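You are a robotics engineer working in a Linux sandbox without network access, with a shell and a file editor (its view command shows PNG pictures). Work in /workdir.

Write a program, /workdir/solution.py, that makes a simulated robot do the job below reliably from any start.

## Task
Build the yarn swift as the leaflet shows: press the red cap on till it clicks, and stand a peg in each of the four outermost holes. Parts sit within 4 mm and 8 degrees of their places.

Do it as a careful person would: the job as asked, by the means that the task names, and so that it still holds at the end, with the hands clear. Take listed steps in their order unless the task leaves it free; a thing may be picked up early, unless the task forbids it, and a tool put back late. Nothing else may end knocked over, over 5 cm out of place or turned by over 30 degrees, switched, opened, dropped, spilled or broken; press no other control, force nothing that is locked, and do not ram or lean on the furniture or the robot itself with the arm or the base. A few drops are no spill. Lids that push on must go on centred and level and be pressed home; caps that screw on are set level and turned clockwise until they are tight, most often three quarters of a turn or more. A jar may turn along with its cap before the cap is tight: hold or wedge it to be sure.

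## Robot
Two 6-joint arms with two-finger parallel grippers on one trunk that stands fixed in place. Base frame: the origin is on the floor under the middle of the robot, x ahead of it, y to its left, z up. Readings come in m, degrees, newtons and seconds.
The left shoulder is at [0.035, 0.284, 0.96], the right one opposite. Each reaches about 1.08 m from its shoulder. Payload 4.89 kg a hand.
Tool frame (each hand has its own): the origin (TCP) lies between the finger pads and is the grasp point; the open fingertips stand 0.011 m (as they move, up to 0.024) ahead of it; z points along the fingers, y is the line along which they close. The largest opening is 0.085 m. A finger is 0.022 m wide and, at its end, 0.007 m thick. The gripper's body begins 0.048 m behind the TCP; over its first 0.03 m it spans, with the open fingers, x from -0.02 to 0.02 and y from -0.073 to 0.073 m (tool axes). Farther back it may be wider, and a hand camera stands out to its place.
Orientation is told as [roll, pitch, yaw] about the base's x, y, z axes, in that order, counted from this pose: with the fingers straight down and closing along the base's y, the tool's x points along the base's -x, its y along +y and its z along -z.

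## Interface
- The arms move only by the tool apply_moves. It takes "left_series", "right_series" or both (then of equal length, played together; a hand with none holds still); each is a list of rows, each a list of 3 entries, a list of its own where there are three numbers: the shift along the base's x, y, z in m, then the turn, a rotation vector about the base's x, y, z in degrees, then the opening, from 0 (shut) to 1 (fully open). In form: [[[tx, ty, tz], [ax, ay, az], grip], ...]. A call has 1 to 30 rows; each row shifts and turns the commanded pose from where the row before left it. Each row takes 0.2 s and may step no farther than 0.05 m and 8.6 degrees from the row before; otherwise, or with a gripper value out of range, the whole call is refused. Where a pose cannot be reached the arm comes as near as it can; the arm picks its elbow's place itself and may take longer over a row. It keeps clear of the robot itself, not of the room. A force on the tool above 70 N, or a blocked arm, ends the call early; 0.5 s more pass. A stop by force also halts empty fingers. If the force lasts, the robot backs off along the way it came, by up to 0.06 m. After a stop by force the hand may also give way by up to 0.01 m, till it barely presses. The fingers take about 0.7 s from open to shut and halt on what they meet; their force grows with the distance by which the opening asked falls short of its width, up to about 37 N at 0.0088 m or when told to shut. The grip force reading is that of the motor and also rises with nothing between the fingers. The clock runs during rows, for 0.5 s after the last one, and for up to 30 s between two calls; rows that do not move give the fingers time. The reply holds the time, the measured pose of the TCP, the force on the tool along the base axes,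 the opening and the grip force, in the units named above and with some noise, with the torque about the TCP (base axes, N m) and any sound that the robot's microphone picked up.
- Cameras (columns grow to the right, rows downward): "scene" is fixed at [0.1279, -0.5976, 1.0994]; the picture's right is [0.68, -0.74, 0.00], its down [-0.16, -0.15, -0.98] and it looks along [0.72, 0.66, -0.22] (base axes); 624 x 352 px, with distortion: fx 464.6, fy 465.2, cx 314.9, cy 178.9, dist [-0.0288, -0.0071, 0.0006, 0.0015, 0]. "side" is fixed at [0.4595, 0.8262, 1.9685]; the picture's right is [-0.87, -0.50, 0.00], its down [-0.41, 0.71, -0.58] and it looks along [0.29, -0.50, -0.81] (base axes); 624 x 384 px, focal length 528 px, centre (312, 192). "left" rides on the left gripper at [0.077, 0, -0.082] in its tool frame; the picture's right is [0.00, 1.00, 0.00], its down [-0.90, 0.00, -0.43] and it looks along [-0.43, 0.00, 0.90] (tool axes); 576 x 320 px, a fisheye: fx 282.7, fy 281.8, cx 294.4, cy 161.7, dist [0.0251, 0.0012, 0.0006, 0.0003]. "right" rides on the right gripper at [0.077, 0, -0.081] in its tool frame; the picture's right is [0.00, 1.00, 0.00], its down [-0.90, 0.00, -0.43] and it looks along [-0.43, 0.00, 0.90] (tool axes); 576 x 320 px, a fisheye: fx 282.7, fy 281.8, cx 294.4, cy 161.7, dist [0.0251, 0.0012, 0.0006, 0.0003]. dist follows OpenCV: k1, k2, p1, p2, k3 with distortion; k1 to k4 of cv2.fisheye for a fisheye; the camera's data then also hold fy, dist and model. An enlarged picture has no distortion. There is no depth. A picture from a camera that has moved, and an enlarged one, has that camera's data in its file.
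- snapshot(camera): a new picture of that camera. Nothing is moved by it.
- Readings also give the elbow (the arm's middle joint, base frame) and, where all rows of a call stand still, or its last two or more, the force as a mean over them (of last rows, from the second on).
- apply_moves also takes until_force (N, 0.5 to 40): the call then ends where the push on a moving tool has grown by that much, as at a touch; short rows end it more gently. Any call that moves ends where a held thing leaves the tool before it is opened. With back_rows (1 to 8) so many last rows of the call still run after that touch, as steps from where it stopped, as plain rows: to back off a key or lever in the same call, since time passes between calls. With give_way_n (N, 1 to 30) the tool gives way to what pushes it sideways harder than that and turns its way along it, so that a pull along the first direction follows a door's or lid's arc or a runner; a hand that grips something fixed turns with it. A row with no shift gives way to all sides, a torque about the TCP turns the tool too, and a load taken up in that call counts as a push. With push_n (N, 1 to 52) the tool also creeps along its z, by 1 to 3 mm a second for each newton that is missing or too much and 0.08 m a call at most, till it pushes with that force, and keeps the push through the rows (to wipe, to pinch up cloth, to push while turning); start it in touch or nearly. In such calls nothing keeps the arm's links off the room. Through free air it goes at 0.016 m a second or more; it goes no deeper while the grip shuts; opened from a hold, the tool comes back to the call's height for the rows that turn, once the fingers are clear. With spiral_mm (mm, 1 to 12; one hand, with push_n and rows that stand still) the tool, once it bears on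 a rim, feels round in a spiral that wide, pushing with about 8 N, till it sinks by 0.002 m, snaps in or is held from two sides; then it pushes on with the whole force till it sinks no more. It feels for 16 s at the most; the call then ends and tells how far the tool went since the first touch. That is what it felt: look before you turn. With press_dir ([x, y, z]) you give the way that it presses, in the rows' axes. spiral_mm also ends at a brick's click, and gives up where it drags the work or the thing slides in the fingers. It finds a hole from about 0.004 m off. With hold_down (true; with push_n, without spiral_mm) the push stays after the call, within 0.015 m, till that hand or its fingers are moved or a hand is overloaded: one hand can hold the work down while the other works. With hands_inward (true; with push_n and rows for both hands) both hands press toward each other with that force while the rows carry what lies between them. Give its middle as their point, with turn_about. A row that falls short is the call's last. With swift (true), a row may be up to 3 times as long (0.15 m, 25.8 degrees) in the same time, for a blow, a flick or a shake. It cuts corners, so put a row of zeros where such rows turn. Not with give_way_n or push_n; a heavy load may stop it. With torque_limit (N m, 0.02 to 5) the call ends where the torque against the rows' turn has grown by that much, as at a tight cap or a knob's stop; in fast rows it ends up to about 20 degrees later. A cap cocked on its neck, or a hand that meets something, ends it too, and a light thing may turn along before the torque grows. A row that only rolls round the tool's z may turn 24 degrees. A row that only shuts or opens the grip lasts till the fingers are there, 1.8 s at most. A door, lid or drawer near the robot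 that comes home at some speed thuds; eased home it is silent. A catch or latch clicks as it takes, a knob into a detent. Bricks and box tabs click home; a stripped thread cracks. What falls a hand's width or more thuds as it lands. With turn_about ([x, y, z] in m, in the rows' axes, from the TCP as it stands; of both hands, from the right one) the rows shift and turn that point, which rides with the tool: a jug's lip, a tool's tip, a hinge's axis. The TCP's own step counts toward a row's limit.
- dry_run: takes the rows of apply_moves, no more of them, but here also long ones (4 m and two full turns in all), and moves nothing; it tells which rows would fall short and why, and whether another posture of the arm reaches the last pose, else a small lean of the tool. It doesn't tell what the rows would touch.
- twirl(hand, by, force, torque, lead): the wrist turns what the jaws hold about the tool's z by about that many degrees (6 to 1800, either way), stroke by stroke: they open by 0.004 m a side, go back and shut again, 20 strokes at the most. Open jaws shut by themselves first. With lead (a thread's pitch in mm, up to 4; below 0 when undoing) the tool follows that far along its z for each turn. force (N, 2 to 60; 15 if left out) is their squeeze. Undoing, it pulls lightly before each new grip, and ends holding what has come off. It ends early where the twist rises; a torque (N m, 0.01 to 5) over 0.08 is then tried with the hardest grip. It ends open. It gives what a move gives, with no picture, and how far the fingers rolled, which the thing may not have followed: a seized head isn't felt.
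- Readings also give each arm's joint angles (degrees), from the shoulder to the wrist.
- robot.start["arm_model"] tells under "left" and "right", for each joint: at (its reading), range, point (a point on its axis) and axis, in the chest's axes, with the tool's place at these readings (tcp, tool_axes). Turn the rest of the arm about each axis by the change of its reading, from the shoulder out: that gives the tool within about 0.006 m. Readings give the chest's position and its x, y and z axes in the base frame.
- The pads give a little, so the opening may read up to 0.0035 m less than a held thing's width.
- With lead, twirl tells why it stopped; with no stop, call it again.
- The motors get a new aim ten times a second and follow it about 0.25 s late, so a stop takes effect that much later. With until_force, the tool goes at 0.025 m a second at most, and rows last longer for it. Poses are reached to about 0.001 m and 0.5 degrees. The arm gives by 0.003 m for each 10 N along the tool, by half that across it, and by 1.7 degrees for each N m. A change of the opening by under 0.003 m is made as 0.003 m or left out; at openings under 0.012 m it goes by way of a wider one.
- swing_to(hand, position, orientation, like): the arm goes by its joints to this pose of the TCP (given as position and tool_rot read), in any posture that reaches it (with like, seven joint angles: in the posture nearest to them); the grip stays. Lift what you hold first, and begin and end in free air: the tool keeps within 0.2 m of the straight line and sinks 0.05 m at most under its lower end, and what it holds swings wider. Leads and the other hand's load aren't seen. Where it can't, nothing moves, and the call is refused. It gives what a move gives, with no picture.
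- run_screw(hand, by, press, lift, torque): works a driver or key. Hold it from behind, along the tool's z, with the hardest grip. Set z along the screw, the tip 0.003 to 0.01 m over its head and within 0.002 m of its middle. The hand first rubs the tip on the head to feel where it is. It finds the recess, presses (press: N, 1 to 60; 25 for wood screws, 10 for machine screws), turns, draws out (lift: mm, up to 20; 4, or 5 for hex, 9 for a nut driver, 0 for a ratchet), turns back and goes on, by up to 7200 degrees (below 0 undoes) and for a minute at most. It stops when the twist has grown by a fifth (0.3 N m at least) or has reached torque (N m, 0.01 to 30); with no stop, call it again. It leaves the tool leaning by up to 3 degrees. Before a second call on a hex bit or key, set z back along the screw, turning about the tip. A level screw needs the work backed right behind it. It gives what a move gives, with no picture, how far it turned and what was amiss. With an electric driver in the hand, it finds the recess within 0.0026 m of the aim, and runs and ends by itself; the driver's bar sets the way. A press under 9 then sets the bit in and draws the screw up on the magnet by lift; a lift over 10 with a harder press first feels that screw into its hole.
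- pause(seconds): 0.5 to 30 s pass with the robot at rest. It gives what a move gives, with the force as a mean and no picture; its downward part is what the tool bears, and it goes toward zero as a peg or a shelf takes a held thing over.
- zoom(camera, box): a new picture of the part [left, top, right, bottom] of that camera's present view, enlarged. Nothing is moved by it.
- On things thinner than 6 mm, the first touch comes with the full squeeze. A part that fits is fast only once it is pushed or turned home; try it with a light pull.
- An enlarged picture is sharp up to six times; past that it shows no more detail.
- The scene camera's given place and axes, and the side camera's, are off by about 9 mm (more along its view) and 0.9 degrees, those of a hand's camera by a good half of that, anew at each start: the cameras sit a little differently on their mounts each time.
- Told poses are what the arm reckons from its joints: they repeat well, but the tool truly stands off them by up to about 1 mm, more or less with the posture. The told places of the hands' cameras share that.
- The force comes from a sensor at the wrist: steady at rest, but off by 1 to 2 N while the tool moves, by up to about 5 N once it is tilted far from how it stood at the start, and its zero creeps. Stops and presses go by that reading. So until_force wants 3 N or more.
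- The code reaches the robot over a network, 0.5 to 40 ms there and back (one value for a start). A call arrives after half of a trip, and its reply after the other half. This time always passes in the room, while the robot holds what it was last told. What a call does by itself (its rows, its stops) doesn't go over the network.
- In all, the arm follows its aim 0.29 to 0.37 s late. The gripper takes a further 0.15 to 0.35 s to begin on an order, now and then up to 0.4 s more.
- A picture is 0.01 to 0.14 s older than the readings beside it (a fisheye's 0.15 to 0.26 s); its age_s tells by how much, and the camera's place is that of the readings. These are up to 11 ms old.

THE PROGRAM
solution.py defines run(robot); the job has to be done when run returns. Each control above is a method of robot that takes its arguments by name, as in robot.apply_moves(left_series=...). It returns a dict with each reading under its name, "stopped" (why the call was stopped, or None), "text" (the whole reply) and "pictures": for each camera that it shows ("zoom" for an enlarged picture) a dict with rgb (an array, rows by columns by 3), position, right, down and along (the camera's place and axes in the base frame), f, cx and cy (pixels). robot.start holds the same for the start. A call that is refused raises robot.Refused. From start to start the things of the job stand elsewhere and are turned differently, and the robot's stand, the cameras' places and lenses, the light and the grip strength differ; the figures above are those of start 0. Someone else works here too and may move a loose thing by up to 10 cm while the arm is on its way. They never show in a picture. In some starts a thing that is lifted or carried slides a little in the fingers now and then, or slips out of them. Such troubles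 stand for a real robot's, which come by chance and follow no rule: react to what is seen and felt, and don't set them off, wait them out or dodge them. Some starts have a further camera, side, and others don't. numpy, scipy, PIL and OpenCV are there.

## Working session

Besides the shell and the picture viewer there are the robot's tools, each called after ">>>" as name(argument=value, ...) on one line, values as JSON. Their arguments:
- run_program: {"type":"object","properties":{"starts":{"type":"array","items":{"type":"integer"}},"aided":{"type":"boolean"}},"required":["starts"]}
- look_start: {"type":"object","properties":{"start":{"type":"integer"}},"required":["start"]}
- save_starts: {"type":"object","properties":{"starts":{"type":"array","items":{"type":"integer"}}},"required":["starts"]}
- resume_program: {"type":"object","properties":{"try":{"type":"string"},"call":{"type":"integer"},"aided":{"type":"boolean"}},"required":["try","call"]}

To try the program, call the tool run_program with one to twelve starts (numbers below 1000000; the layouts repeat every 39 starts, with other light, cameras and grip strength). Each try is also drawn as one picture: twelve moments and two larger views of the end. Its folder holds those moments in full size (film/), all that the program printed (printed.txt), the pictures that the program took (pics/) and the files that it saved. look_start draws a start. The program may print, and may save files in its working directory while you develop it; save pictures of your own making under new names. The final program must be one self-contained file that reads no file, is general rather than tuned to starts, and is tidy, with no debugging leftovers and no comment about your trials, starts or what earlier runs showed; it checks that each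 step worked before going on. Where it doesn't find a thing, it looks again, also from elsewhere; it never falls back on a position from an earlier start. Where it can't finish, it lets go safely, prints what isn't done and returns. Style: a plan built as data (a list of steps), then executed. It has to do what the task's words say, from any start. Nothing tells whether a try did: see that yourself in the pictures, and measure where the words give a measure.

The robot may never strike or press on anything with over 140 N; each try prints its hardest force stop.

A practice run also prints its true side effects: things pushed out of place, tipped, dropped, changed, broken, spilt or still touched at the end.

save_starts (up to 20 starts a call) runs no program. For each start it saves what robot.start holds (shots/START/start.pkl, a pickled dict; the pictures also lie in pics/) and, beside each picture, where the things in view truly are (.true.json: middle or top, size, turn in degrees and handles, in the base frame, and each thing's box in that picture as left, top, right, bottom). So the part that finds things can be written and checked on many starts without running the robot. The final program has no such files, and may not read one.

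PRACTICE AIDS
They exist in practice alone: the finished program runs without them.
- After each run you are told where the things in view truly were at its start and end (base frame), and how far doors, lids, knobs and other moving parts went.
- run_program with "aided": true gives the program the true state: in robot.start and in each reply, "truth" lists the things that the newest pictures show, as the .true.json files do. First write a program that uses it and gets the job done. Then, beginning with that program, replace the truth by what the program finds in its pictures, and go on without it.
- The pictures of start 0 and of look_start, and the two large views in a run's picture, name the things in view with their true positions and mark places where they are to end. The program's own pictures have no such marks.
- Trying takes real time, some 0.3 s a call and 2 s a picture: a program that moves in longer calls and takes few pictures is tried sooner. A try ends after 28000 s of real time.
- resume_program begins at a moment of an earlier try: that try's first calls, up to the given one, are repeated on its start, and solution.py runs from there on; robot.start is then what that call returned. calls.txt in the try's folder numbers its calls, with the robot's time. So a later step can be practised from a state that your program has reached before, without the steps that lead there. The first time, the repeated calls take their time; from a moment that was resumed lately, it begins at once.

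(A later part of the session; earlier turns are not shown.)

```bash
cd /workdir && sed -n 1,345p src/f_builder.py
```

```text
# ---------------------------------------------------------------- looking

SURE = 0.6          # the share of a part's edges that has to show for it to count as seen
PLAIN = 0.75        # the same where there is only one picture to go by
SURVEY_POSITIONS = ((0.64, 0.08, 1.03), (0.79, 0.22, 1.03), (0.64, 0.38, 1.03))


class Bench:
    """The robot at the table: what is known to stand where, safe travel, and looking."""

    def __init__(self, robot):
        self.sounds = []
        self.arms = [Arm(robot, side, self.sounds) for side in ("left", "right")]
        self.parts = kit()
        self.foot, self.cap = self.parts["spindle foot"], self.parts["cap"]
        self.rotor = [self.parts["lower arm"], self.parts["upper arm"]]
        self.pegs = [part for part in self.parts.values() if part.shape is PEG]
        self.board, self.fixtures, self.overviews, self.maps = Thing(BOARD), [], [], None
        self.height, self.inspected = USUAL_BOARD_HEIGHT, False

    def known(self, *but):
        """The parts that are known to stand on the board."""
        but += tuple(arm.load for arm in self.arms)
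        return [part for part in self.parts.values() if part.pose is not None and part not in but]

    def loose(self, *but):
        return [part for part in self.known(self.foot, *but) if not part.seat]

    def others(self, *but):
        return self.known(*but) + self.fixtures

    def obstacles(self, *but):
        """The known things, the board and table, the leaflet behind them, and room for what is not found yet."""
        if self.board.pose is None:
            return [Thing(Block(3, 3, 0.22), level(UP * self.height))]
        things = [*self.others(*but), self.board,
                  Thing(Block(3, 3, 0.1), self.board.pose @ level((0, 0, -0.05 - BOARD.height / 2))),
                  Thing(Block(0.2, 3, 3), self.board.pose @ level((BOARD.length / 2 + 0.13, 0, 0)))]
        if any(part.pose is None for part in self.parts.values()):
            things.append(Thing(Block(3, 3, 0.21), level(UP * self.height)))
        return things

    def riders(self, part):
        return [rider for rider in self.known() if rider.seat and (rider.seat.mate or rider.seat.support) is part]

    def put(self, part, frame):
        """Notes a part's pose; what is built on it goes along."""
        for rider in self.riders(part):
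            self.put(rider, frame @ inverse(part.pose) @ rider.pose)
        part.pose = frame

    def lose(self, part):
        for rider in self.riders(part):
            self.lose(rider)
        part.pose, part.seat, self.maps = None, None, None

    def travel(self, arm, goal):
        """Goes to the goal, over an arch just high enough to clear everything, with the other arm out of the way."""
        for other in self.arms:
            if other is not arm and goal is not arm.home and apart(other.tool, other.home) > 0.02:
                self.travel(other, other.home)
        heights = np.arange(min(arm.aim[2, 3], goal[2, 3]), 1.2, 0.015)
        for room, height, direct in product((0.028, 0.012), heights, (True, False)):
            path = arm.route(goal, height, direct)
            if direct and not np.all(np.isfinite(arm.strain(path))):
                continue
            gaps = arm.gaps(path, self.obstacles()).min(1)
            near_ends = [gaps[end] + 0.3 * np.linalg.norm((path - path[end])[:, :2, 3], axis=1) for end in (0, -1)]
            if np.all(gaps > np.minimum(np.minimum(*near_ends), room) - 3 * MM):
                break
        else:
            raise Setback("there is no free way for the hand")
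        stops, step = [arm.aim], 0.03 if arm.load else 0.04
        for before, after in zip(path, path[1:]):
            if len(straight(stops[-1], after, step)) > 1:
                stops += straight(stops[-1], before, step)
        arm.follow([*stops[1:], *straight(stops[-1], goal, step), goal, goal])
        if apart(arm.tool, goal) > 0.01:
            raise Setback("the hand did not get where it was sent")

    def viewpoint(self, arm, thing, earlier):
        """The cost and tool pose from which the thing shows best, and from another side than in the earlier views."""
        focus, tools = thing.pose[:3, 3], []
        for yaw, lean, aside in product(range(-100, 101, 20), (0, 12, 24, 36), (-0.1, 0, 0.1) if arm.load else (0,)):
            axes = tool_axes(yaw, lean)
            tools.append(pose(focus - axes @ carry(arm.camera, (aside, 0, 0.24 + thing.shape.length / 4)), axes))
        tools = np.array(tools)
        costs = arm.strain(tools) + 0.3 * np.abs(arm.joints(tools) - arm.joints(arm.tool)).sum(1)
        costs[arm.gaps(tools, self.obstacles()).min(1) < 0.018] = np.inf
        for index in np.flatnonzero(np.isfinite(costs)):
            sight = arm.sight(tools[index])
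            points = carry(thing.pose, sight.facing(thing)[0][:, 0])
            costs[index] += 6 * np.mean(~sight.shows(points[::1 + len(points) // 40], thing, self.others(thing)))
            for view in earlier:
                likeness = unit(view.eye - focus) @ unit(sight.eye - focus)
                costs[index] += 14 * max(0, likeness - 0.7)
        return costs.min(), tools[costs.argmin()]

    def look(self, arm, thing, count, earlier=()):
        """Close-ups of the thing from different sides."""
        views = list(earlier)
        for _ in range(count):
            cost, tool = self.viewpoint(arm, thing, views)
            if not np.isfinite(cost):
                raise OutOfSight("there is no place from which to look")
            self.travel(arm, tool)
            views.append(arm.close_up(thing.outline(), 0.018))
        return views

    def nearest_arm(self, thing):
        return min(self.arms, key=lambda arm: apart(arm.base, thing.pose))

    def survey(self):
        """Maps the table from above with both hand cameras; the first pictures also serve to correct them."""
        self.overviews = []
        for arm in sorted(self.arms, key=lambda arm: -apart(arm.tool, arm.home)):
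            views = []
            for position in SURVEY_POSITIONS:
                self.travel(arm, arm.on_own_side(position, 5))
                arm.open_to(FULL_OPENING)
                views.append(arm.overview())
            if self.board.pose is None and not calibrate(views):
                raise Setback(f"the {arm.side} camera does not make out its fingertips")
            self.overviews += views
        self.maps = Survey(self.overviews, self.height)
        if self.board.pose is None:
            self.board.pose = self.maps.board(BOARD)

    def leads(self, part):
        """Places where the maps show the part's colour and outline, the likeliest first; each a list of poses."""
        if not self.maps:
            self.survey()
        beyond = self.board.distance(map_points(self.height + 0.015))
        weights = np.select([beyond < 0.03, beyond < 0.07], [1, 0.5], 0)
        spots = [(*spot, group) for group in part.stances for spot in self.maps.spots(part, group[0], weights, self.known())]
        leads = [[spot @ self.standing(part, stance) for stance in group]
                 for _, spot, group in sorted(spots, key=lambda spot: -spot[0])[:4]]
        return [guesses + self.propped(part, guesses[0]) for guesses in leads]

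    def standing(self, part, stance):
        """The pose of a part that rests at the origin in this stance."""
        return pose(-UP * np.min(part.shape.edges[:, 0] @ stance[2]), stance)

    def propped(self, part, frame):
        """If a bar at this place would lie on other things: a list with its raised and pitched pose."""
        offsets, levels = np.linspace(-0.5, 0.5, 41) * part.shape.length, np.arange(0, 0.08, 2 * MM)
        columns = frame[:3, 3] + offsets[:, None, None] * frame[:3, 0] + (levels - part.shape.height / 2)[:, None] * UP
        filled = np.any([thing.distance(columns) < 0 for thing in (self.board, *self.others(part))], 0)
        pitches = np.arange(-25, 25.1, 0.5)
        lifts = ((filled * levels).max(1) + np.tan(np.radians(pitches))[:, None] * offsets).max(1)
        if not isinstance(part.shape, Bar) or lifts.min() < 4 * MM:
            return []
        return [raised(frame, lifts.min()) @ pose(0, turn([0, pitches[lifts.argmin()], 0]))]

    def float_of(self, thing):
        """By how many mm, four at most, the thing fails to rest on the board or on the table."""
        lowest = thing.outline()[:, 2].min() - self.height
        return min(abs(lowest) / MM, abs(lowest + BOARD.height) / MM, 4)

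    def locate(self, part, guesses, views):
        """The pose near one of the guesses in which the views show the part's shape, if there is one."""
        spread = (9, 6, 5, 1.5, 1.5, 2.5) if isinstance(part.shape, Bar) else (7, 7, 7, 9, 9, 0.1)
        best = max((fit(views, part.shape, guess, spread, self.others(part), guess[:3, :3]) for guess in guesses),
                   key=lambda candidate: candidate.support - 0.03 * self.float_of(Thing(part.shape, candidate.pose)))
        taken = any(other.shape is part.shape and apart(other.pose, best.pose) < 0.012 for other in self.known(part))
        return best.pose if best.support > SURE and not taken else None

    def recognise(self, part, guesses, views):
        """Like locate, but tells a bar from its twin, and gives a round part a level y axis."""
        frame = self.locate(part, guesses, views)
        if frame is None:
            return None
        if part.twin:
            own, twin = (match_edges(views, Thing(shape.waist(), frame), self.others(part), 0.4)[1]
                         for shape in (part.shape, part.twin))
            return frame if own > twin else None
        axis = frame[:3, 2]
        across = unit(np.cross(axis, (1, 0, 0) if abs(axis[2]) > 0.7 else UP))
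        return pose(frame[:3, 3], np.stack([np.cross(across, axis), across, axis], 1))

    def follow_up(self, part, guesses):
        """Looks closely at a place where this part, or another missing one of its kind, may be."""
        thing = Thing(part.shape, guesses[0])
        with suppress(OutOfSight):
            views = self.look(self.nearest_arm(thing), thing, 2)
            for candidate in self.parts.values():
                if candidate.pose is None and (candidate.colour, candidate.span) == (part.colour, part.span):
                    candidate.pose = self.recognise(candidate, guesses, views)
                    if candidate.pose is not None:
                        return

    def find(self, part):
        """Finds a part by the latest maps, else by new ones."""
        for _ in range(2):
            for guesses in self.leads(part):
                self.follow_up(part, guesses)
                if part.pose is not None:
                    return
            self.maps = None
        raise Setback(f"the {part.name} is not to be found")

    def find_lost(self):
        for part in self.parts.values():
            if part.pose is None:
                self.find(part)

    def find_foot(self):
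        """Finds the spindle foot, and corrects the board's height and place by it."""
        self.find(self.foot)
        self.height = self.foot.pose[2, 3] - self.foot.shape.height / 2
        self.maps = Survey(self.overviews, self.height)
        self.board.pose = self.maps.board(BOARD)

    def find_all(self):
        """Finds the loose parts, and notes the rack under the pegs and the rails under the arms."""
        self.find_lost()
        self.fixtures = [Thing(Block(0.032, 0.05, 0.018), pose((*peg.pose[:2, 3], self.height + 0.009), self.board.pose[:3, :3]))
                         for peg in self.pegs if tilt(peg.pose) < 10]
        self.fixtures += [Thing(Block(0.26, 0.08, 0.01), raised(part.pose, -0.0145)) for part in self.rotor]

    def refit(self, part, views, spread, needed=SURE):
        """Corrects a part's pose by the views; tells whether they showed it."""
        guess = levelled(part.pose) if part is self.foot or part.seat else part.pose
        found = fit(views, part.shape, guess, spread, self.others(part), guess[:3, :3])
        if found.support > needed:
            self.put(part, found.pose)
        return found.support > needed

    def confirm(self, arm, part, *guesses):
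        """Measures a part from where the hand is, and from two other sides if that leaves doubt."""
        spread = (3, 3, 1.2, 0.5, 0.5, 1.5) if isinstance(part.shape, Bar) else (2, 2, 1.2, 1.5, 1.5, 0.1)
        if self.refit(part, [arm.close_up(part.outline(), 0.012)], spread, PLAIN):
            return
        frame = self.locate(part, [part.pose, *guesses], self.look(arm, part, 2))
        if frame is None:
            self.lose(part)
            raise Setback(f"the {part.name} is not where it was")
        self.put(part, frame)

    def measure_swift(self, arm):
        """Measures the spindle foot, and the arms that can spin on it, with this arm's camera."""
        views = self.look(arm, self.foot, 2)
        for shift, swing, spin in ((4, 2, 3), (15, 6, 20), (4, 2, 3)):
            seen = [self.refit(self.foot, views, (shift, shift, 1, 0.15, 0.15, swing))]
            seen += [self.refit(part, views, (shift / 5, shift / 5, 0.7, 0.3, 0.3, spin)) for part in self.rotor if part.seat]
            if all(seen) and shift < 10:
                return
        if not self.parts["hub"].seat:
            self.lose(self.foot)
        raise Setback("the swift is not where it was")


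# ---------------------------------------------------------------- handling

HOVER = 15 * MM     # how far a held part stays over its seat's entry while it is looked at
SPARE = 14 * MM     # how much wider than a part the fingers open
NEARLY = 5 * MM     # from this height over its seat a part drops home by itself
FEATHER, TOUCH, NUDGE, PRESSES = 3.5, 5, 8, (18, 27, 36)     # newtons


class Builder(Bench):
    """Takes parts to their seats."""

    def posture_costs(self, arm, part, frame, tools, lift):
        """Costs of tool poses at a part that has this pose, as far as they don't depend on other things."""
        tips = np.array([(x, y * (part.span / 2 + 7 * MM), fingertip_reach(part.span))
                         for x in (-0.011, 0.011) for y in (-1, 1)])
        lowest = (tools[..., 2, :3] @ tips.T).min(-1) + tools[..., 2, 3]
        lean = np.degrees(np.arccos(np.clip(-tools[..., 2, 2], -1, 1)))
        usable = (lean < 61) & (np.abs(tools[..., 2, 1]) < 0.45)
        usable &= lowest > Thing(part.shape, frame).outline()[:, 2].min() + 2.5 * MM
        costs = np.full(lean.shape, np.inf)
        costs[usable] = (np.maximum(arm.strain(tools[usable]), arm.strain(raised(tools[usable], lift)))
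                         + (lean[usable] / 45) ** 2 + (arm.joints(tools[usable])[:, 5] / 2) ** 2)
        return costs

    def roomiest(self, arm, part, frame, tools, costs):
        """Of the tool poses at a part, the cheapest once the room round the hand is counted: its cost and index."""
        things, costs, usable = [Thing(part.shape, frame), *self.obstacles(part)], costs.copy(), np.isfinite(costs)
        gaps = arm.gaps(tools[usable], things, part.span + SPARE) / MM
        costs[usable] += np.where(gaps.min(1) > 2.5, np.sum((np.maximum(9 - gaps[:, 1:], 0) / 6) ** 2, 1), np.inf)
        for index in np.argsort(costs)[:np.isfinite(costs).sum()]:
            way_up = np.array([raised(tools[index], height) for height in np.arange(0.015, 0.08, 0.015)])
            if arm.gaps(way_up, things, part.span + SPARE).min() > 2.5 * MM:
                return costs[index], index
        return np.inf, 0

    def best_way(self, part, start, seat):
        """The best hand and grasp that serve both at the start pose and at the seat."""
        (grips, grip_costs), turns, best = part.grips(), part.symmetries(), Way()
        ends = [(frame, frame @ turns @ grips[:, None], self.lift_for(part, frame)) for frame in (start, seat.pose)]
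        for arm in self.arms:
            costs = [self.posture_costs(arm, part, *end) for end in ends]
            bounds = grip_costs + sum(cost.min(1) for cost in costs)
            for index in np.argsort(bounds):
                if bounds[index] >= best.cost - 1:
                    break
                (taking, first), (leaving, _) = (self.roomiest(arm, part, frame, tools[index], cost[index])
                                                 for (frame, tools, _), cost in zip(ends, costs))
                if grip_costs[index] + taking + leaving < best.cost:
                    best = Way(grip_costs[index] + taking + leaving, arm, part, seat, turns[first] @ grips[index])
        return best

    def best_twist(self, arm, seat):
        """The harmless turn of the held part in the seat that suits the arm best, or None if none will do."""
        part, turns = arm.load, arm.load.symmetries()
        tools = seat.pose @ turns @ inverse(arm.hold)
        costs = self.posture_costs(arm, part, seat.pose, tools, self.lift_for(part, seat.pose))
        cost, index = self.roomiest(arm, part, seat.pose, tools, costs)
        return turns[index] if np.isfinite(cost) else None

    def lift_for(self, part, frame):
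        """How far the hand has to rise from a grasp to be clear of the part, or the part to be off the spindle."""
        outline = Thing(part.shape, frame).outline()[:, 2]
        if self.foot.pose is not None and np.linalg.norm((frame - self.foot.pose)[:2, 3]) < 0.01:
            return max(self.foot.pose[2, 3] + SPINDLE.height - outline.min() + HOVER, 0.05)
        return max(outline.max() - frame[2, 3] + 0.03, 0.05)

    def free_holes(self):
        """The outermost holes without a peg, the farthest first."""
        holes = [Seat(bar, level((end * OUTER_HOLE, 0, (bar.shape.height + PEG.height) / 2 - TENON)), TENON)
                 for bar in self.rotor if bar.seat for end in (1, -1)]
        holes = [hole for hole in holes if all(apart(hole.pose, peg.seat.pose) > 0.02 for peg in self.pegs if peg.seat)]
        return sorted(holes, key=lambda hole: -hole.pose[0, 3] - 0.5 * hole.pose[1, 3])

    def rests(self, part):
        """Seats where a part can be put down to be gripped anew: free holes, and roomy places on the board."""
        seats, others = [], self.others(part)
        if isinstance(part.shape, Bar):
            stances = [turn(UP * yaw) for yaw in (0, 90)]
        elif part.shape is PEG:
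            stances = LYING[::2]
            seats = [hole for hole in self.free_holes() if all(apart(hole.pose, o.pose) > 0.02 for o in others)]
        else:
            stances = [UPRIGHT, *LYING[::2]]
        if self.foot.pose is not None:
            others += [Thing(Block(0.34, 0.05, 0.3), self.foot.pose @ level(0, yaw)) for yaw in (0, 90)]
        places = [(x, y, BOARD.height / 2) for x in np.arange(-0.15, 0.1, 0.025) for y in np.arange(-0.4, 0.41, 0.025)]
        for stance in stances:
            frames = np.array([level(place) @ self.standing(part, stance) for place in places])
            points = np.array([carry(frame, part.shape.edges[::20, 0]) for frame in frames])
            on_board = np.all(np.abs(points[..., :2]) < np.array([BOARD.length, BOARD.width]) / 2, (1, 2))
            room = np.min([thing.distance(carry(self.board.pose, points)).min(1) for thing in others], 0)
```

```bash
cd /workdir && sed -n 345,700p src/f_builder.py; cat src/z_debug.py
```

```text
            room = np.min([thing.distance(carry(self.board.pose, points)).min(1) for thing in others], 0)
            merit = np.where(on_board & (room > 0.012), np.minimum(room, 0.08), -np.inf)
            merit -= 0.1 * np.linalg.norm(frames[:, :2, 3] - (-0.1, 0), axis=1)
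            if np.isfinite(merit.max()):
                seats.append(Seat(self.board, frames[merit.argmax()]))
        return seats

    def detour(self, candidates, seat=None):
        """The way to a rest from which the seat can be reached, failing that to any rest."""
        fallback = None
        for part in candidates:
            for rest in self.rests(part):
                way = self.best_way(part, part.pose, rest)
                if way.arm and not rest.holds(part):
                    if not seat or self.best_way(part, rest.pose, seat).arm:
                        return way
                    fallback = fallback or way
        if not fallback:
            self.lose(candidates[0])
            raise Setback(f"there is no way to grip the {candidates[0].name}")
        return fallback

    def next_way(self, candidates, seat):
        """Clears the seat if something lies there; else takes the handiest candidate to it, or to a rest on the way."""
        for part in self.loose(*candidates):
            if Thing(candidates[0].shape, seat.pose).distance(part.outline()).min() < 4 * MM:
                return self.detour([part])
        way = min((self.best_way(part, part.pose, seat) for part in candidates), key=lambda way: way.cost)
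        return way if way.arm else self.detour(candidates, seat)

    def hover(self, way):
        """Brings the open fingers over the grasp."""
        way.arm.open_to(way.part.span + SPARE)
        self.travel(way.arm, raised(way.part.pose @ way.grasp, self.lift_for(way.part, way.part.pose)))

    def close_on(self, way):
        arm, part = way.arm, way.part
        tool, self.inspected = part.pose @ way.grasp, False
        above = raised(tool, self.lift_for(part, part.pose) - 0.01)
        if apart(arm.tool, above) > 0.02:
            self.hover(way)
        touched = arm.follow(straight(arm.aim, above, 0.005) + straight(above, tool, 0.005), until_force=TOUCH + 1)
        if touched and apart(arm.tool, tool) > 2 * MM:
            raise Setback(f"the fingers met something on their way to the {part.name}")
        arm.open_to(0)
        if abs(arm.width - part.span + MM) > 3.5 * MM:
            raise Setback(f"the fingers did not close on the {part.name}")

    def pick(self, way):
        arm, part, planned = way.arm, way.part, way.part.pose
        self.hover(way)
        self.confirm(arm, part)
        if apart(planned, part.pose) > 8 * MM:
            raise Setback(f"the {part.name} has moved")
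        self.close_on(way)
        arm.load, arm.hold = part, inverse(way.grasp)
        arm.rise(self.lift_for(part, part.pose))

    def check_hold(self, arm, seat):
        """Measures how the part lies in the fingers and, in the same picture, where its support is."""
        part, sight = arm.load, arm.sight(arm.tool)
        entry = seat.pose[:3, 3] + UP * (seat.depth - part.shape.height / 2 - 0.015)
        points = np.r_[carry(part.pose, sight.edges(part, [])[0][:, 0]), [entry]]
        views = [arm.close_up(points[np.linalg.norm(points - sight.eye, axis=1) > 0.075], 0.012)]
        firm, slid = (fit(views, part.shape, part.pose, spread, self.others(), arm.tool[:3, :3])
                      for spread in ((0.8, 0.5, 0.8, 0.3, 1, 0.3), (6, 0.7, 6, 1, 8, 1)))
        found = slid if slid.support > firm.support + 0.1 else firm
        if found.support < SURE:
            raise Setback(f"the {part.name} is not to be made out in the fingers")
        part.pose, arm.hold = found.pose, inverse(arm.tool) @ found.pose
        if seat.support is self.foot:
            self.refit(self.foot, views, (1.5, 1.5, 0.5, 0.05, 0.05, 0.15))
        elif seat.support is not self.board:
            self.refit(seat.support, views, (1.2, 1.2, 0.5, 0.1, 0.1, 0.6))

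    def line_up(self, arm, seat, height):
        """Holds the part over the seat and measures it in the fingers; returns the tool pose that seats it."""
        part = arm.load
        for _ in range(3):
            twist = self.best_twist(arm, seat)
            if twist is None:
                raise Setback(f"the {part.name} lies badly in the fingers")
            self.travel(arm, raised(seat.pose @ twist @ inverse(arm.hold), height))
            before = part.pose
            self.check_hold(arm, seat)
            if apart(before, part.pose) < 3 * MM and np.linalg.norm(turn_between(before, part.pose)) < 3:
                break
        return seat.pose @ twist @ inverse(arm.hold)

    def slide(self, arm, seat, tool, force):
        """Lowers the held part, slowly wherever it enters something, until it is home or caught; returns the height left."""
        left = arm.aim[2, 3] - tool[2, 3]
        heights = np.r_[0:0.033:1.5 * MM, 0.033:seat.depth - 8 * MM:5 * MM]
        heights = np.r_[heights, heights[-1] + 1.5 * MM:left:1.5 * MM]
        arm.follow([raised(arm.aim, height - left) for height in heights[heights < left - MM][::-1]], until_force=force)
        return arm.tool[2, 3] - tool[2, 3]

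    def thread(self, arm, seat, tool):
        """Slides the held part down the spindle, feeling round where a nudge does not free it; tells whether it got home."""
        for _ in range(4):
            caught = self.slide(arm, seat, tool, TOUCH)
            if caught > NEARLY and self.slide(arm, seat, tool, NUDGE) > max(caught - 3 * MM, NEARLY):
                arm.follow([arm.aim], push_n=NUDGE, spiral_mm=2, press_dir=[0, 0, -1])
            left = arm.tool[2, 3] - tool[2, 3]
            if left < NEARLY:
                if apart(arm.tool, easy := raised(tool, max(left, 0))) > 1.5 * MM:
                    arm.move(easy)
                return True
            if left > caught - 1.5 * MM:
                break
        return False

    def plug(self, arm, seat, tool):
        """Feels the held peg into its hole, very lightly, for the arm under it is a long lever on the cap."""
        for shift in (0 * UP, *1.3 * MM * spokes(6)):
            if shift.any():
                arm.move(raised(pose(shift) @ tool, seat.depth + 4 * MM), 0.003)
            arm.move(raised(pose(shift) @ tool, 2 * MM), 1.2 * MM, until_force=FEATHER)
            if arm.tool[2, 3] - tool[2, 3] < NEARLY:
                return True
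            arm.move(raised(arm.aim, tool[2, 3] + seat.depth + 2 * MM - arm.aim[2, 3]), 0.003)
        return False

    def set_down(self, arm, seat, tool):
        arm.move(raised(tool, -MM), 1.5 * MM, until_force=TOUCH)
        return arm.tool[2, 3] - tool[2, 3] < NEARLY + MM

    def place(self, arm, seat):
        """Takes the held part over the seat, lowers it in and lets go."""
        on_board = seat.support is self.board
        lower = self.set_down if on_board else self.thread if seat.support is self.foot else self.plug
        height = seat.depth + HOVER + 0.03 * on_board
        for attempt in range(3):
            if attempt and not on_board:
                self.measure_swift(arm)
            tool = self.line_up(arm, seat, height)
            blocked = arm.move(raised(tool, seat.depth + 4 * MM), 0.003, until_force=TOUCH)
            if not blocked and lower(arm, seat, tool):
                part, arm.load = arm.load, None
                return self.let_go(arm, part)
            arm.rise(tool[2, 3] + height - arm.aim[2, 3])
        raise Setback(f"the {arm.load.name} does not go into its seat")

    def let_go(self, arm, part):
        arm.open_to(part.span + SPARE)
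        arm.rise(min(self.lift_for(part, part.pose), 0.08))
        arm.follow([arm.aim] * 2)

    def check_seat(self, arm, part, seat):
        """Looks at a part and notes whether it sits in this seat of the swift."""
        if part is self.cap and self.cap_has_clicked():
            part.seat = seat
            return
        part.seat = None
        self.confirm(arm, part, seat.pose)
        if seat.support is not self.board:
            if not seat.holds(part):
                self.measure_swift(arm)
            part.seat = seat if seat.holds(part) else None

    def transfer(self, way):
        if way.seat.support is not self.board:
            self.measure_swift(way.arm)
        self.pick(way)
        self.place(way.arm, way.seat)
        self.check_seat(way.arm, way.part, way.seat)

    def bring(self, candidates, seat):
        """Takes one of the candidates to the seat, or a step nearer to it."""
        for part in candidates:
            if part.pose is None:
                self.follow_up(part, [seat.pose, raised(seat.pose, min(part.shape.height, TENON))])
        self.find_lost()
        for part in candidates:
            if seat.holds(part):
                part.seat = seat
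                return
        self.transfer(self.next_way(candidates, seat))

    def stack(self, name):
        part, (height, yaw, mate) = self.parts[name], STACK[name]
        depth = SPINDLE.height - height * MM + part.shape.height / 2
        self.bring([part], Seat(self.foot, level(UP * height * MM, yaw), depth, self.parts.get(mate)))

    def stand_peg(self, _number):
        self.bring([peg for peg in self.pegs if not peg.seat], self.free_holes()[0])

    def best_press(self):
        """The hand, and its pose from the cap's middle, that set an edge of the shut fingertips on the cap."""
        turns = list(product(range(-60, 61, 15), (0, 10, 20, 30)))
        presses = np.array([pose(UP * CAP.height / 2, tool_axes(*angles)) @ pose((-0.01, 0, -fingertip_reach(0)))
                            for angles in turns])
        tools = pose(self.cap.pose[:3, 3]) @ presses
        costs = np.array([np.maximum(arm.strain(tools), arm.strain(raised(tools, 0.05))) + (np.array(turns)[:, 1] / 20) ** 2
                          + 0.3 * np.abs(arm.joints(tools) - arm.joints(arm.tool)).sum(1)
                          + np.where(arm.gaps(tools, self.obstacles(self.cap), MM).min(1) > 6 * MM, 0, np.inf)
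                          for arm in self.arms])
        if not np.isfinite(costs.min()):
            raise Setback("there is no way to press the cap")
        hand, index = np.unravel_index(costs.argmin(), costs.shape)
        return self.arms[hand], presses[index]

    def press_cap(self):
        """Presses on the cap, harder each time, until it is heard to click."""
        (arm, press), self.inspected = self.best_press(), False
        arm.open_to(self.cap.span + SPARE)
        self.travel(arm, raised(pose(self.cap.pose[:3, 3]) @ press, 0.04))
        self.check_seat(arm, self.cap, self.cap.seat)
        if not self.cap.seat:
            raise Setback("the cap is not on the spindle")
        tool = pose(self.cap.pose[:3, 3]) @ press
        self.travel(arm, raised(tool, 0.03))
        arm.open_to(0)
        if arm.move(raised(tool, 5 * MM), 0.004, until_force=TOUCH):
            raise Setback("the fingers met something on their way to the cap")
        for force in PRESSES:
            if not self.cap_has_clicked():
                arm.move(raised(tool, -0.02), 1.5 * MM, until_force=force)
        arm.rise(0.05)
        arm.open_to(self.cap.span + SPARE)

    def align_rotor(self):
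        """Swings the arms back over the feet."""
        part = self.rotor[0]
        way = self.best_way(part, part.pose, part.seat)
        if not way.arm:
            raise Setback("there is no way to grip the arms")
        self.measure_swift(way.arm)
        self.hover(way)
        self.close_on(way)
        swings = np.linspace(0, -self.rotor_turn(), 2 + int(abs(self.rotor_turn()) / 2))[1:]
        way.arm.follow([part.pose @ level(0, swing) @ way.grasp for swing in swings], until_force=NUDGE)
        self.put(part, way.arm.tool @ inverse(way.grasp))
        self.let_go(way.arm, part)
        self.measure_swift(way.arm)

    def inspect(self):
        arm = self.nearest_arm(self.foot)
        self.measure_swift(arm)
        for peg in self.pegs:
            self.check_seat(arm, peg, peg.seat)
        self.inspected = True

    def park(self):
        for arm in self.arms:
            self.travel(arm, arm.home)

    def put_down(self, arm):
        """Sets the held part down by touch: on a free place if the hand can get to one, else where it is."""
        part = arm.load
        for rest in self.rests(part):
            twist = self.best_twist(arm, rest)
            if rest.support is self.board and twist is not None:
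                with suppress(Setback):
                    self.travel(arm, raised(rest.pose @ twist @ inverse(arm.hold), 0.04))
                    break
        with suppress(Setback):
            arm.move(raised(arm.aim, self.height - part.outline()[:, 2].min() - 0.01), 0.002, until_force=TOUCH)

    def recover(self, thorough):
        """After a setback: leaves both hands empty and clear of the table, and if need be checks the loose parts."""
        for arm in self.arms:
            if arm.load:
                if arm.width > arm.load.span - 6 * MM:
                    self.put_down(arm)
                self.lose(arm.load)
                arm.load = None
            with suppress(Setback):
                if arm.grip == 0:
                    arm.open_to(arm.width + SPARE)
                if arm.tool[2, 3] < self.height + 0.2:
                    arm.rise(0.06)
        for part in self.loose() if thorough else ():
            with suppress(Setback):
                self.confirm(self.nearest_arm(part), part)

    def knows_board(self):
        return self.board.pose is not None

    def knows_foot(self):
        return self.foot.pose is not None

    def knows_parts(self):
        return bool(self.fixtures)

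    def is_stacked(self, name):
        return self.parts[name].seat is not None

    def cap_has_clicked(self):
        return re.findall("snap|click|pop", " ".join(self.sounds))[-1:] in (["snap"], ["click"])

    def peg_stands(self, number):
        return sum(peg.seat is not None for peg in self.pegs) >= number

    def rotor_turn(self):
        return wrapped(heading(self.rotor[0].pose[:3, 0]) - heading(self.foot.pose[:3, 0]), 180)

    def rotor_is_aligned(self):
        return self.is_stacked("lower arm") and abs(self.rotor_turn()) < 4

    def is_inspected(self):
        return self.inspected

    def hands_are_clear(self):
        return all(apart(arm.tool, arm.home) < 0.02 for arm in self.arms)


# ---------------------------------------------------------------- the plan

@dataclass(frozen=True)
class Step:
    aim: str
    action: Callable
    is_done: Callable
    details: tuple = ()


PLAN = [
    Step("look over the table", Builder.survey, Builder.knows_board),
    Step("find the spindle foot", Builder.find_foot, Builder.knows_foot),
    Step("find the loose parts", Builder.find_all, Builder.knows_parts),
    Step("slot the cross foot into the spindle foot", Builder.stack, Builder.is_stacked, ("cross foot",)),
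    Step("slide the hub on", Builder.stack, Builder.is_stacked, ("hub",)),
    Step("lay the first arm on, notch up", Builder.stack, Builder.is_stacked, ("lower arm",)),
    Step("slot the second arm into it", Builder.stack, Builder.is_stacked, ("upper arm",)),
    Step("slide the collar on", Builder.stack, Builder.is_stacked, ("collar",)),
    Step("set the cap on", Builder.stack, Builder.is_stacked, ("cap",)),
    Step("press the cap till it clicks", Builder.press_cap, Builder.cap_has_clicked),
    *(Step(f"stand peg {number}", Builder.stand_peg, Builder.peg_stands, (number,)) for number in (1, 2, 3, 4)),
    Step("leave the arms over the feet", Builder.align_rotor, Builder.rotor_is_aligned),
    Step("look over the finished swift", Builder.inspect, Builder.is_inspected),
    Step("take the hands away", Builder.park, Builder.hands_are_clear),
]
MOST_ATTEMPTS = 8


def run(robot):
    """Always works on the first step that is not done, so that a step which comes undone is done again."""
    builder, attempts = Builder(robot), Counter()
    while open_steps := [step for step in PLAN if not step.is_done(builder, *step.details)]:
        step = open_steps[0]
        attempts[step] += 1
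        if attempts[step] > MOST_ATTEMPTS:
            with suppress(Setback, robot.Refused):
                builder.park()
            print("Not done: " + "; ".join(step.aim for step in open_steps))
            return
        try:
            step.action(builder, *step.details)
        except (Setback, robot.Refused) as setback:
            print(f"{step.aim}: {setback}")
            builder.recover(thorough=attempts[step] % 3 == 0)
    print("The yarn swift is built.")


# ================= DEV ONLY =================
import pickle as _pk, time as _time, traceback as _tb
np.set_printoptions(precision=2, suppress=True, linewidth=200)
class _D: depth=0; f=None; fits=[]; npic=0; t=0; truth=[]; b=None; ncall=0; t0=_time.time()
def _log(*a):
    _D.f.write(f"[{_D.t:6.1f} #{_D.ncall}] "+" ".join(str(x) for x in a)+"\n"); _D.f.flush()
def _show(T): return f"{T[:3,3]*1e3} yaw {heading(T[:3,0]):.1f} tilt {tilt(T):.1f}"
def _tool(T): return f"{T[:3,3]*1e3} y{heading(np.cross(T[:3,1],UP)):.0f} l{np.degrees(np.arccos(np.clip(-T[2,2],-1,1)))*(1 if T[2,0]<0 else -1):.0f}"
_SH={id(v):k for k,v in list(globals().items()) if isinstance(v,(Bar,Round,Block,Pads))}
class _Proxy:
    def __init__(s,r): s._r=r; s.start=r.start; s.Refused=r.Refused
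    def __getattr__(s,k):
        f=getattr(s._r,k)
        def g(**kw):
            _D.ncall+=1
            try: r=f(**kw)
            except s.Refused as e: _log('REFUSED',k,e); raise
            _D.t=r.get('time',_D.t)
            if r.get('truth'): _D.truth=r['truth']
            for p in r.get('pictures',{}).values(): _D.npic+=1; p['n']=_D.ncall
            if k=='apply_moves':
                h='left' if 'left_series' in kw else 'right'
                extra=[l for l in r['text'].split('\n') if not l.startswith(('time','left','right','chest','truth'))]
                if r['stopped'] or extra or 'until_force' in kw or len(kw[h+'_series'])==1:
                    _log('   move',h,len(kw[h+'_series']),{a:b for a,b in kw.items() if 'series' not in a},np.array(r[h+'_position'])*1e3,'F',r[h+'_contact_force'],'T',r[h+'_wrist_torque'],'w',r[h+'_grip_width'],[e.replace('the force on the tool changed by as much as was asked; the commanded pose now lies on the row\'s line, as far along as the tool got','TOUCH') for e in extra])
            return r
        return g
def _vmeta(v): return dict(lens={k:x for k,x in v.lens.items() if k!='rgb'},mount=v.mount.copy(),tool=v._tool,width=v._width,load=v.load and (_SH[id(v.load.shape)],v.load.pose))
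_vi=View.__init__
def _vinit(s,p,m,t,w,l): _vi(s,p,m,t,w,l); s._tool=t; s._width=w
View.__init__=_vinit
_fit=fit
def fit(views,shape,guess,spread,others=(),axes=np.eye(3)):
    t=_time.time(); _D.depth+=1
    try: r=_fit(views,shape,guess,spread,others,axes)
    finally: _D.depth-=1
    if _D.depth or shape is PADS: return r
    tr=''
    if _D.truth:
        c=r.pose[:3,3]+(UP*.039 if shape is SPINDLE_FOOT else 0)
        n=min(_D.truth,key=lambda x:np.linalg.norm(c-x['centre'])); tr=f"| {n['name']} err {(c-n['centre'])*1e3} yaw {n['yaw']} tilt {n['tilt']}"
    _log(f"   fit{len(_D.fits)}",_SH[id(shape)],[v.lens['n'] for v in views],f"sup {r.support:.2f}",_show(r.pose),'d',(r.pose[:3,3]-guess[:3,3])@axes*1e3,turn_between(guess,r.pose)@axes,tr,f"{_time.time()-t:.1f}s")
    _D.fits.append(dict(views=[_vmeta(v) for v in views],shape=_SH[id(shape)],guess=guess,spread=spread,axes=axes,pose=r.pose,support=r.support,
        others=[(_SH.get(id(o.shape),(o.shape.length,o.shape.width,o.shape.height)),o.pose) for o in others]))
    return r
_cal=calibrate
def calibrate(views):
    s=_cal(views); _log('CAL',s,views[0].mount[:3,3]*1e3,turn_between(np.eye(4),views[0].mount)); return s
def _wrap(name,fmt):
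    f=getattr(Builder,name); owner=Builder if name in Builder.__dict__ else Bench
    def g(s,*a,**k):
        _D.b=s; _log(name.upper(),fmt(s,*a,**k))
        try: r=f(s,*a,**k)
        except Setback as e: _log('  !!',name,e); raise
        if isinstance(r,(bool,np.bool_)): _log('  ->',name,r)
        return r
    setattr(owner,name,g)
_wrap('transfer',lambda s,w:f"{w.part.name} {w.arm.side} cost {w.cost:.1f} pick {_tool(w.part.pose@w.grasp)} seat {w.seat.pose[:3,3]*1e3} real {_time.time()-_D.t0:.0f}")
_wrap('find',lambda s,p:p.name); _wrap('survey',lambda s:''); _wrap('recover',lambda s,thorough:thorough); _wrap('pick',lambda s,w:''); _wrap('place',lambda s,a,w:''); _wrap('put_down',lambda s,a:'')
for _n in ('thread','plug','set_down'): _wrap(_n,lambda s,a,seat,tool:_tool(tool))
_wrap('measure_swift',lambda s,a:a.side); _wrap('follow_up',lambda s,p,g:p.name+' '+_show(g[0])); _wrap('confirm',lambda s,a,p,*g:p.name)
_wrap('check_seat',lambda s,a,p,seat:_show(seat.pose))
for _n in ('press_cap','align_rotor','inspect'): _wrap(_n,lambda s:'')
PLAN=[Step(s.aim,getattr(Builder,s.action.__name__) if s.action.__name__ in ('press_cap','align_rotor','inspect','survey') else s.action,s.is_done,s.details) for s in PLAN]
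_run=run
def run(robot):
    _D.f=open('debug.txt','w')
    try: _run(_Proxy(robot))
    except Exception: print(_tb.format_exc()[-1500:]); _log(_tb.format_exc())
    finally:
        if _D.b:
            for p in _D.b.parts.values(): _log('END',p.name,p.seat is not None,None if p.pose is None else _show(p.pose))
        _log('real',_time.time()-_D.t0); _pk.dump(_D.fits,open('fits.pkl','wb'))
```

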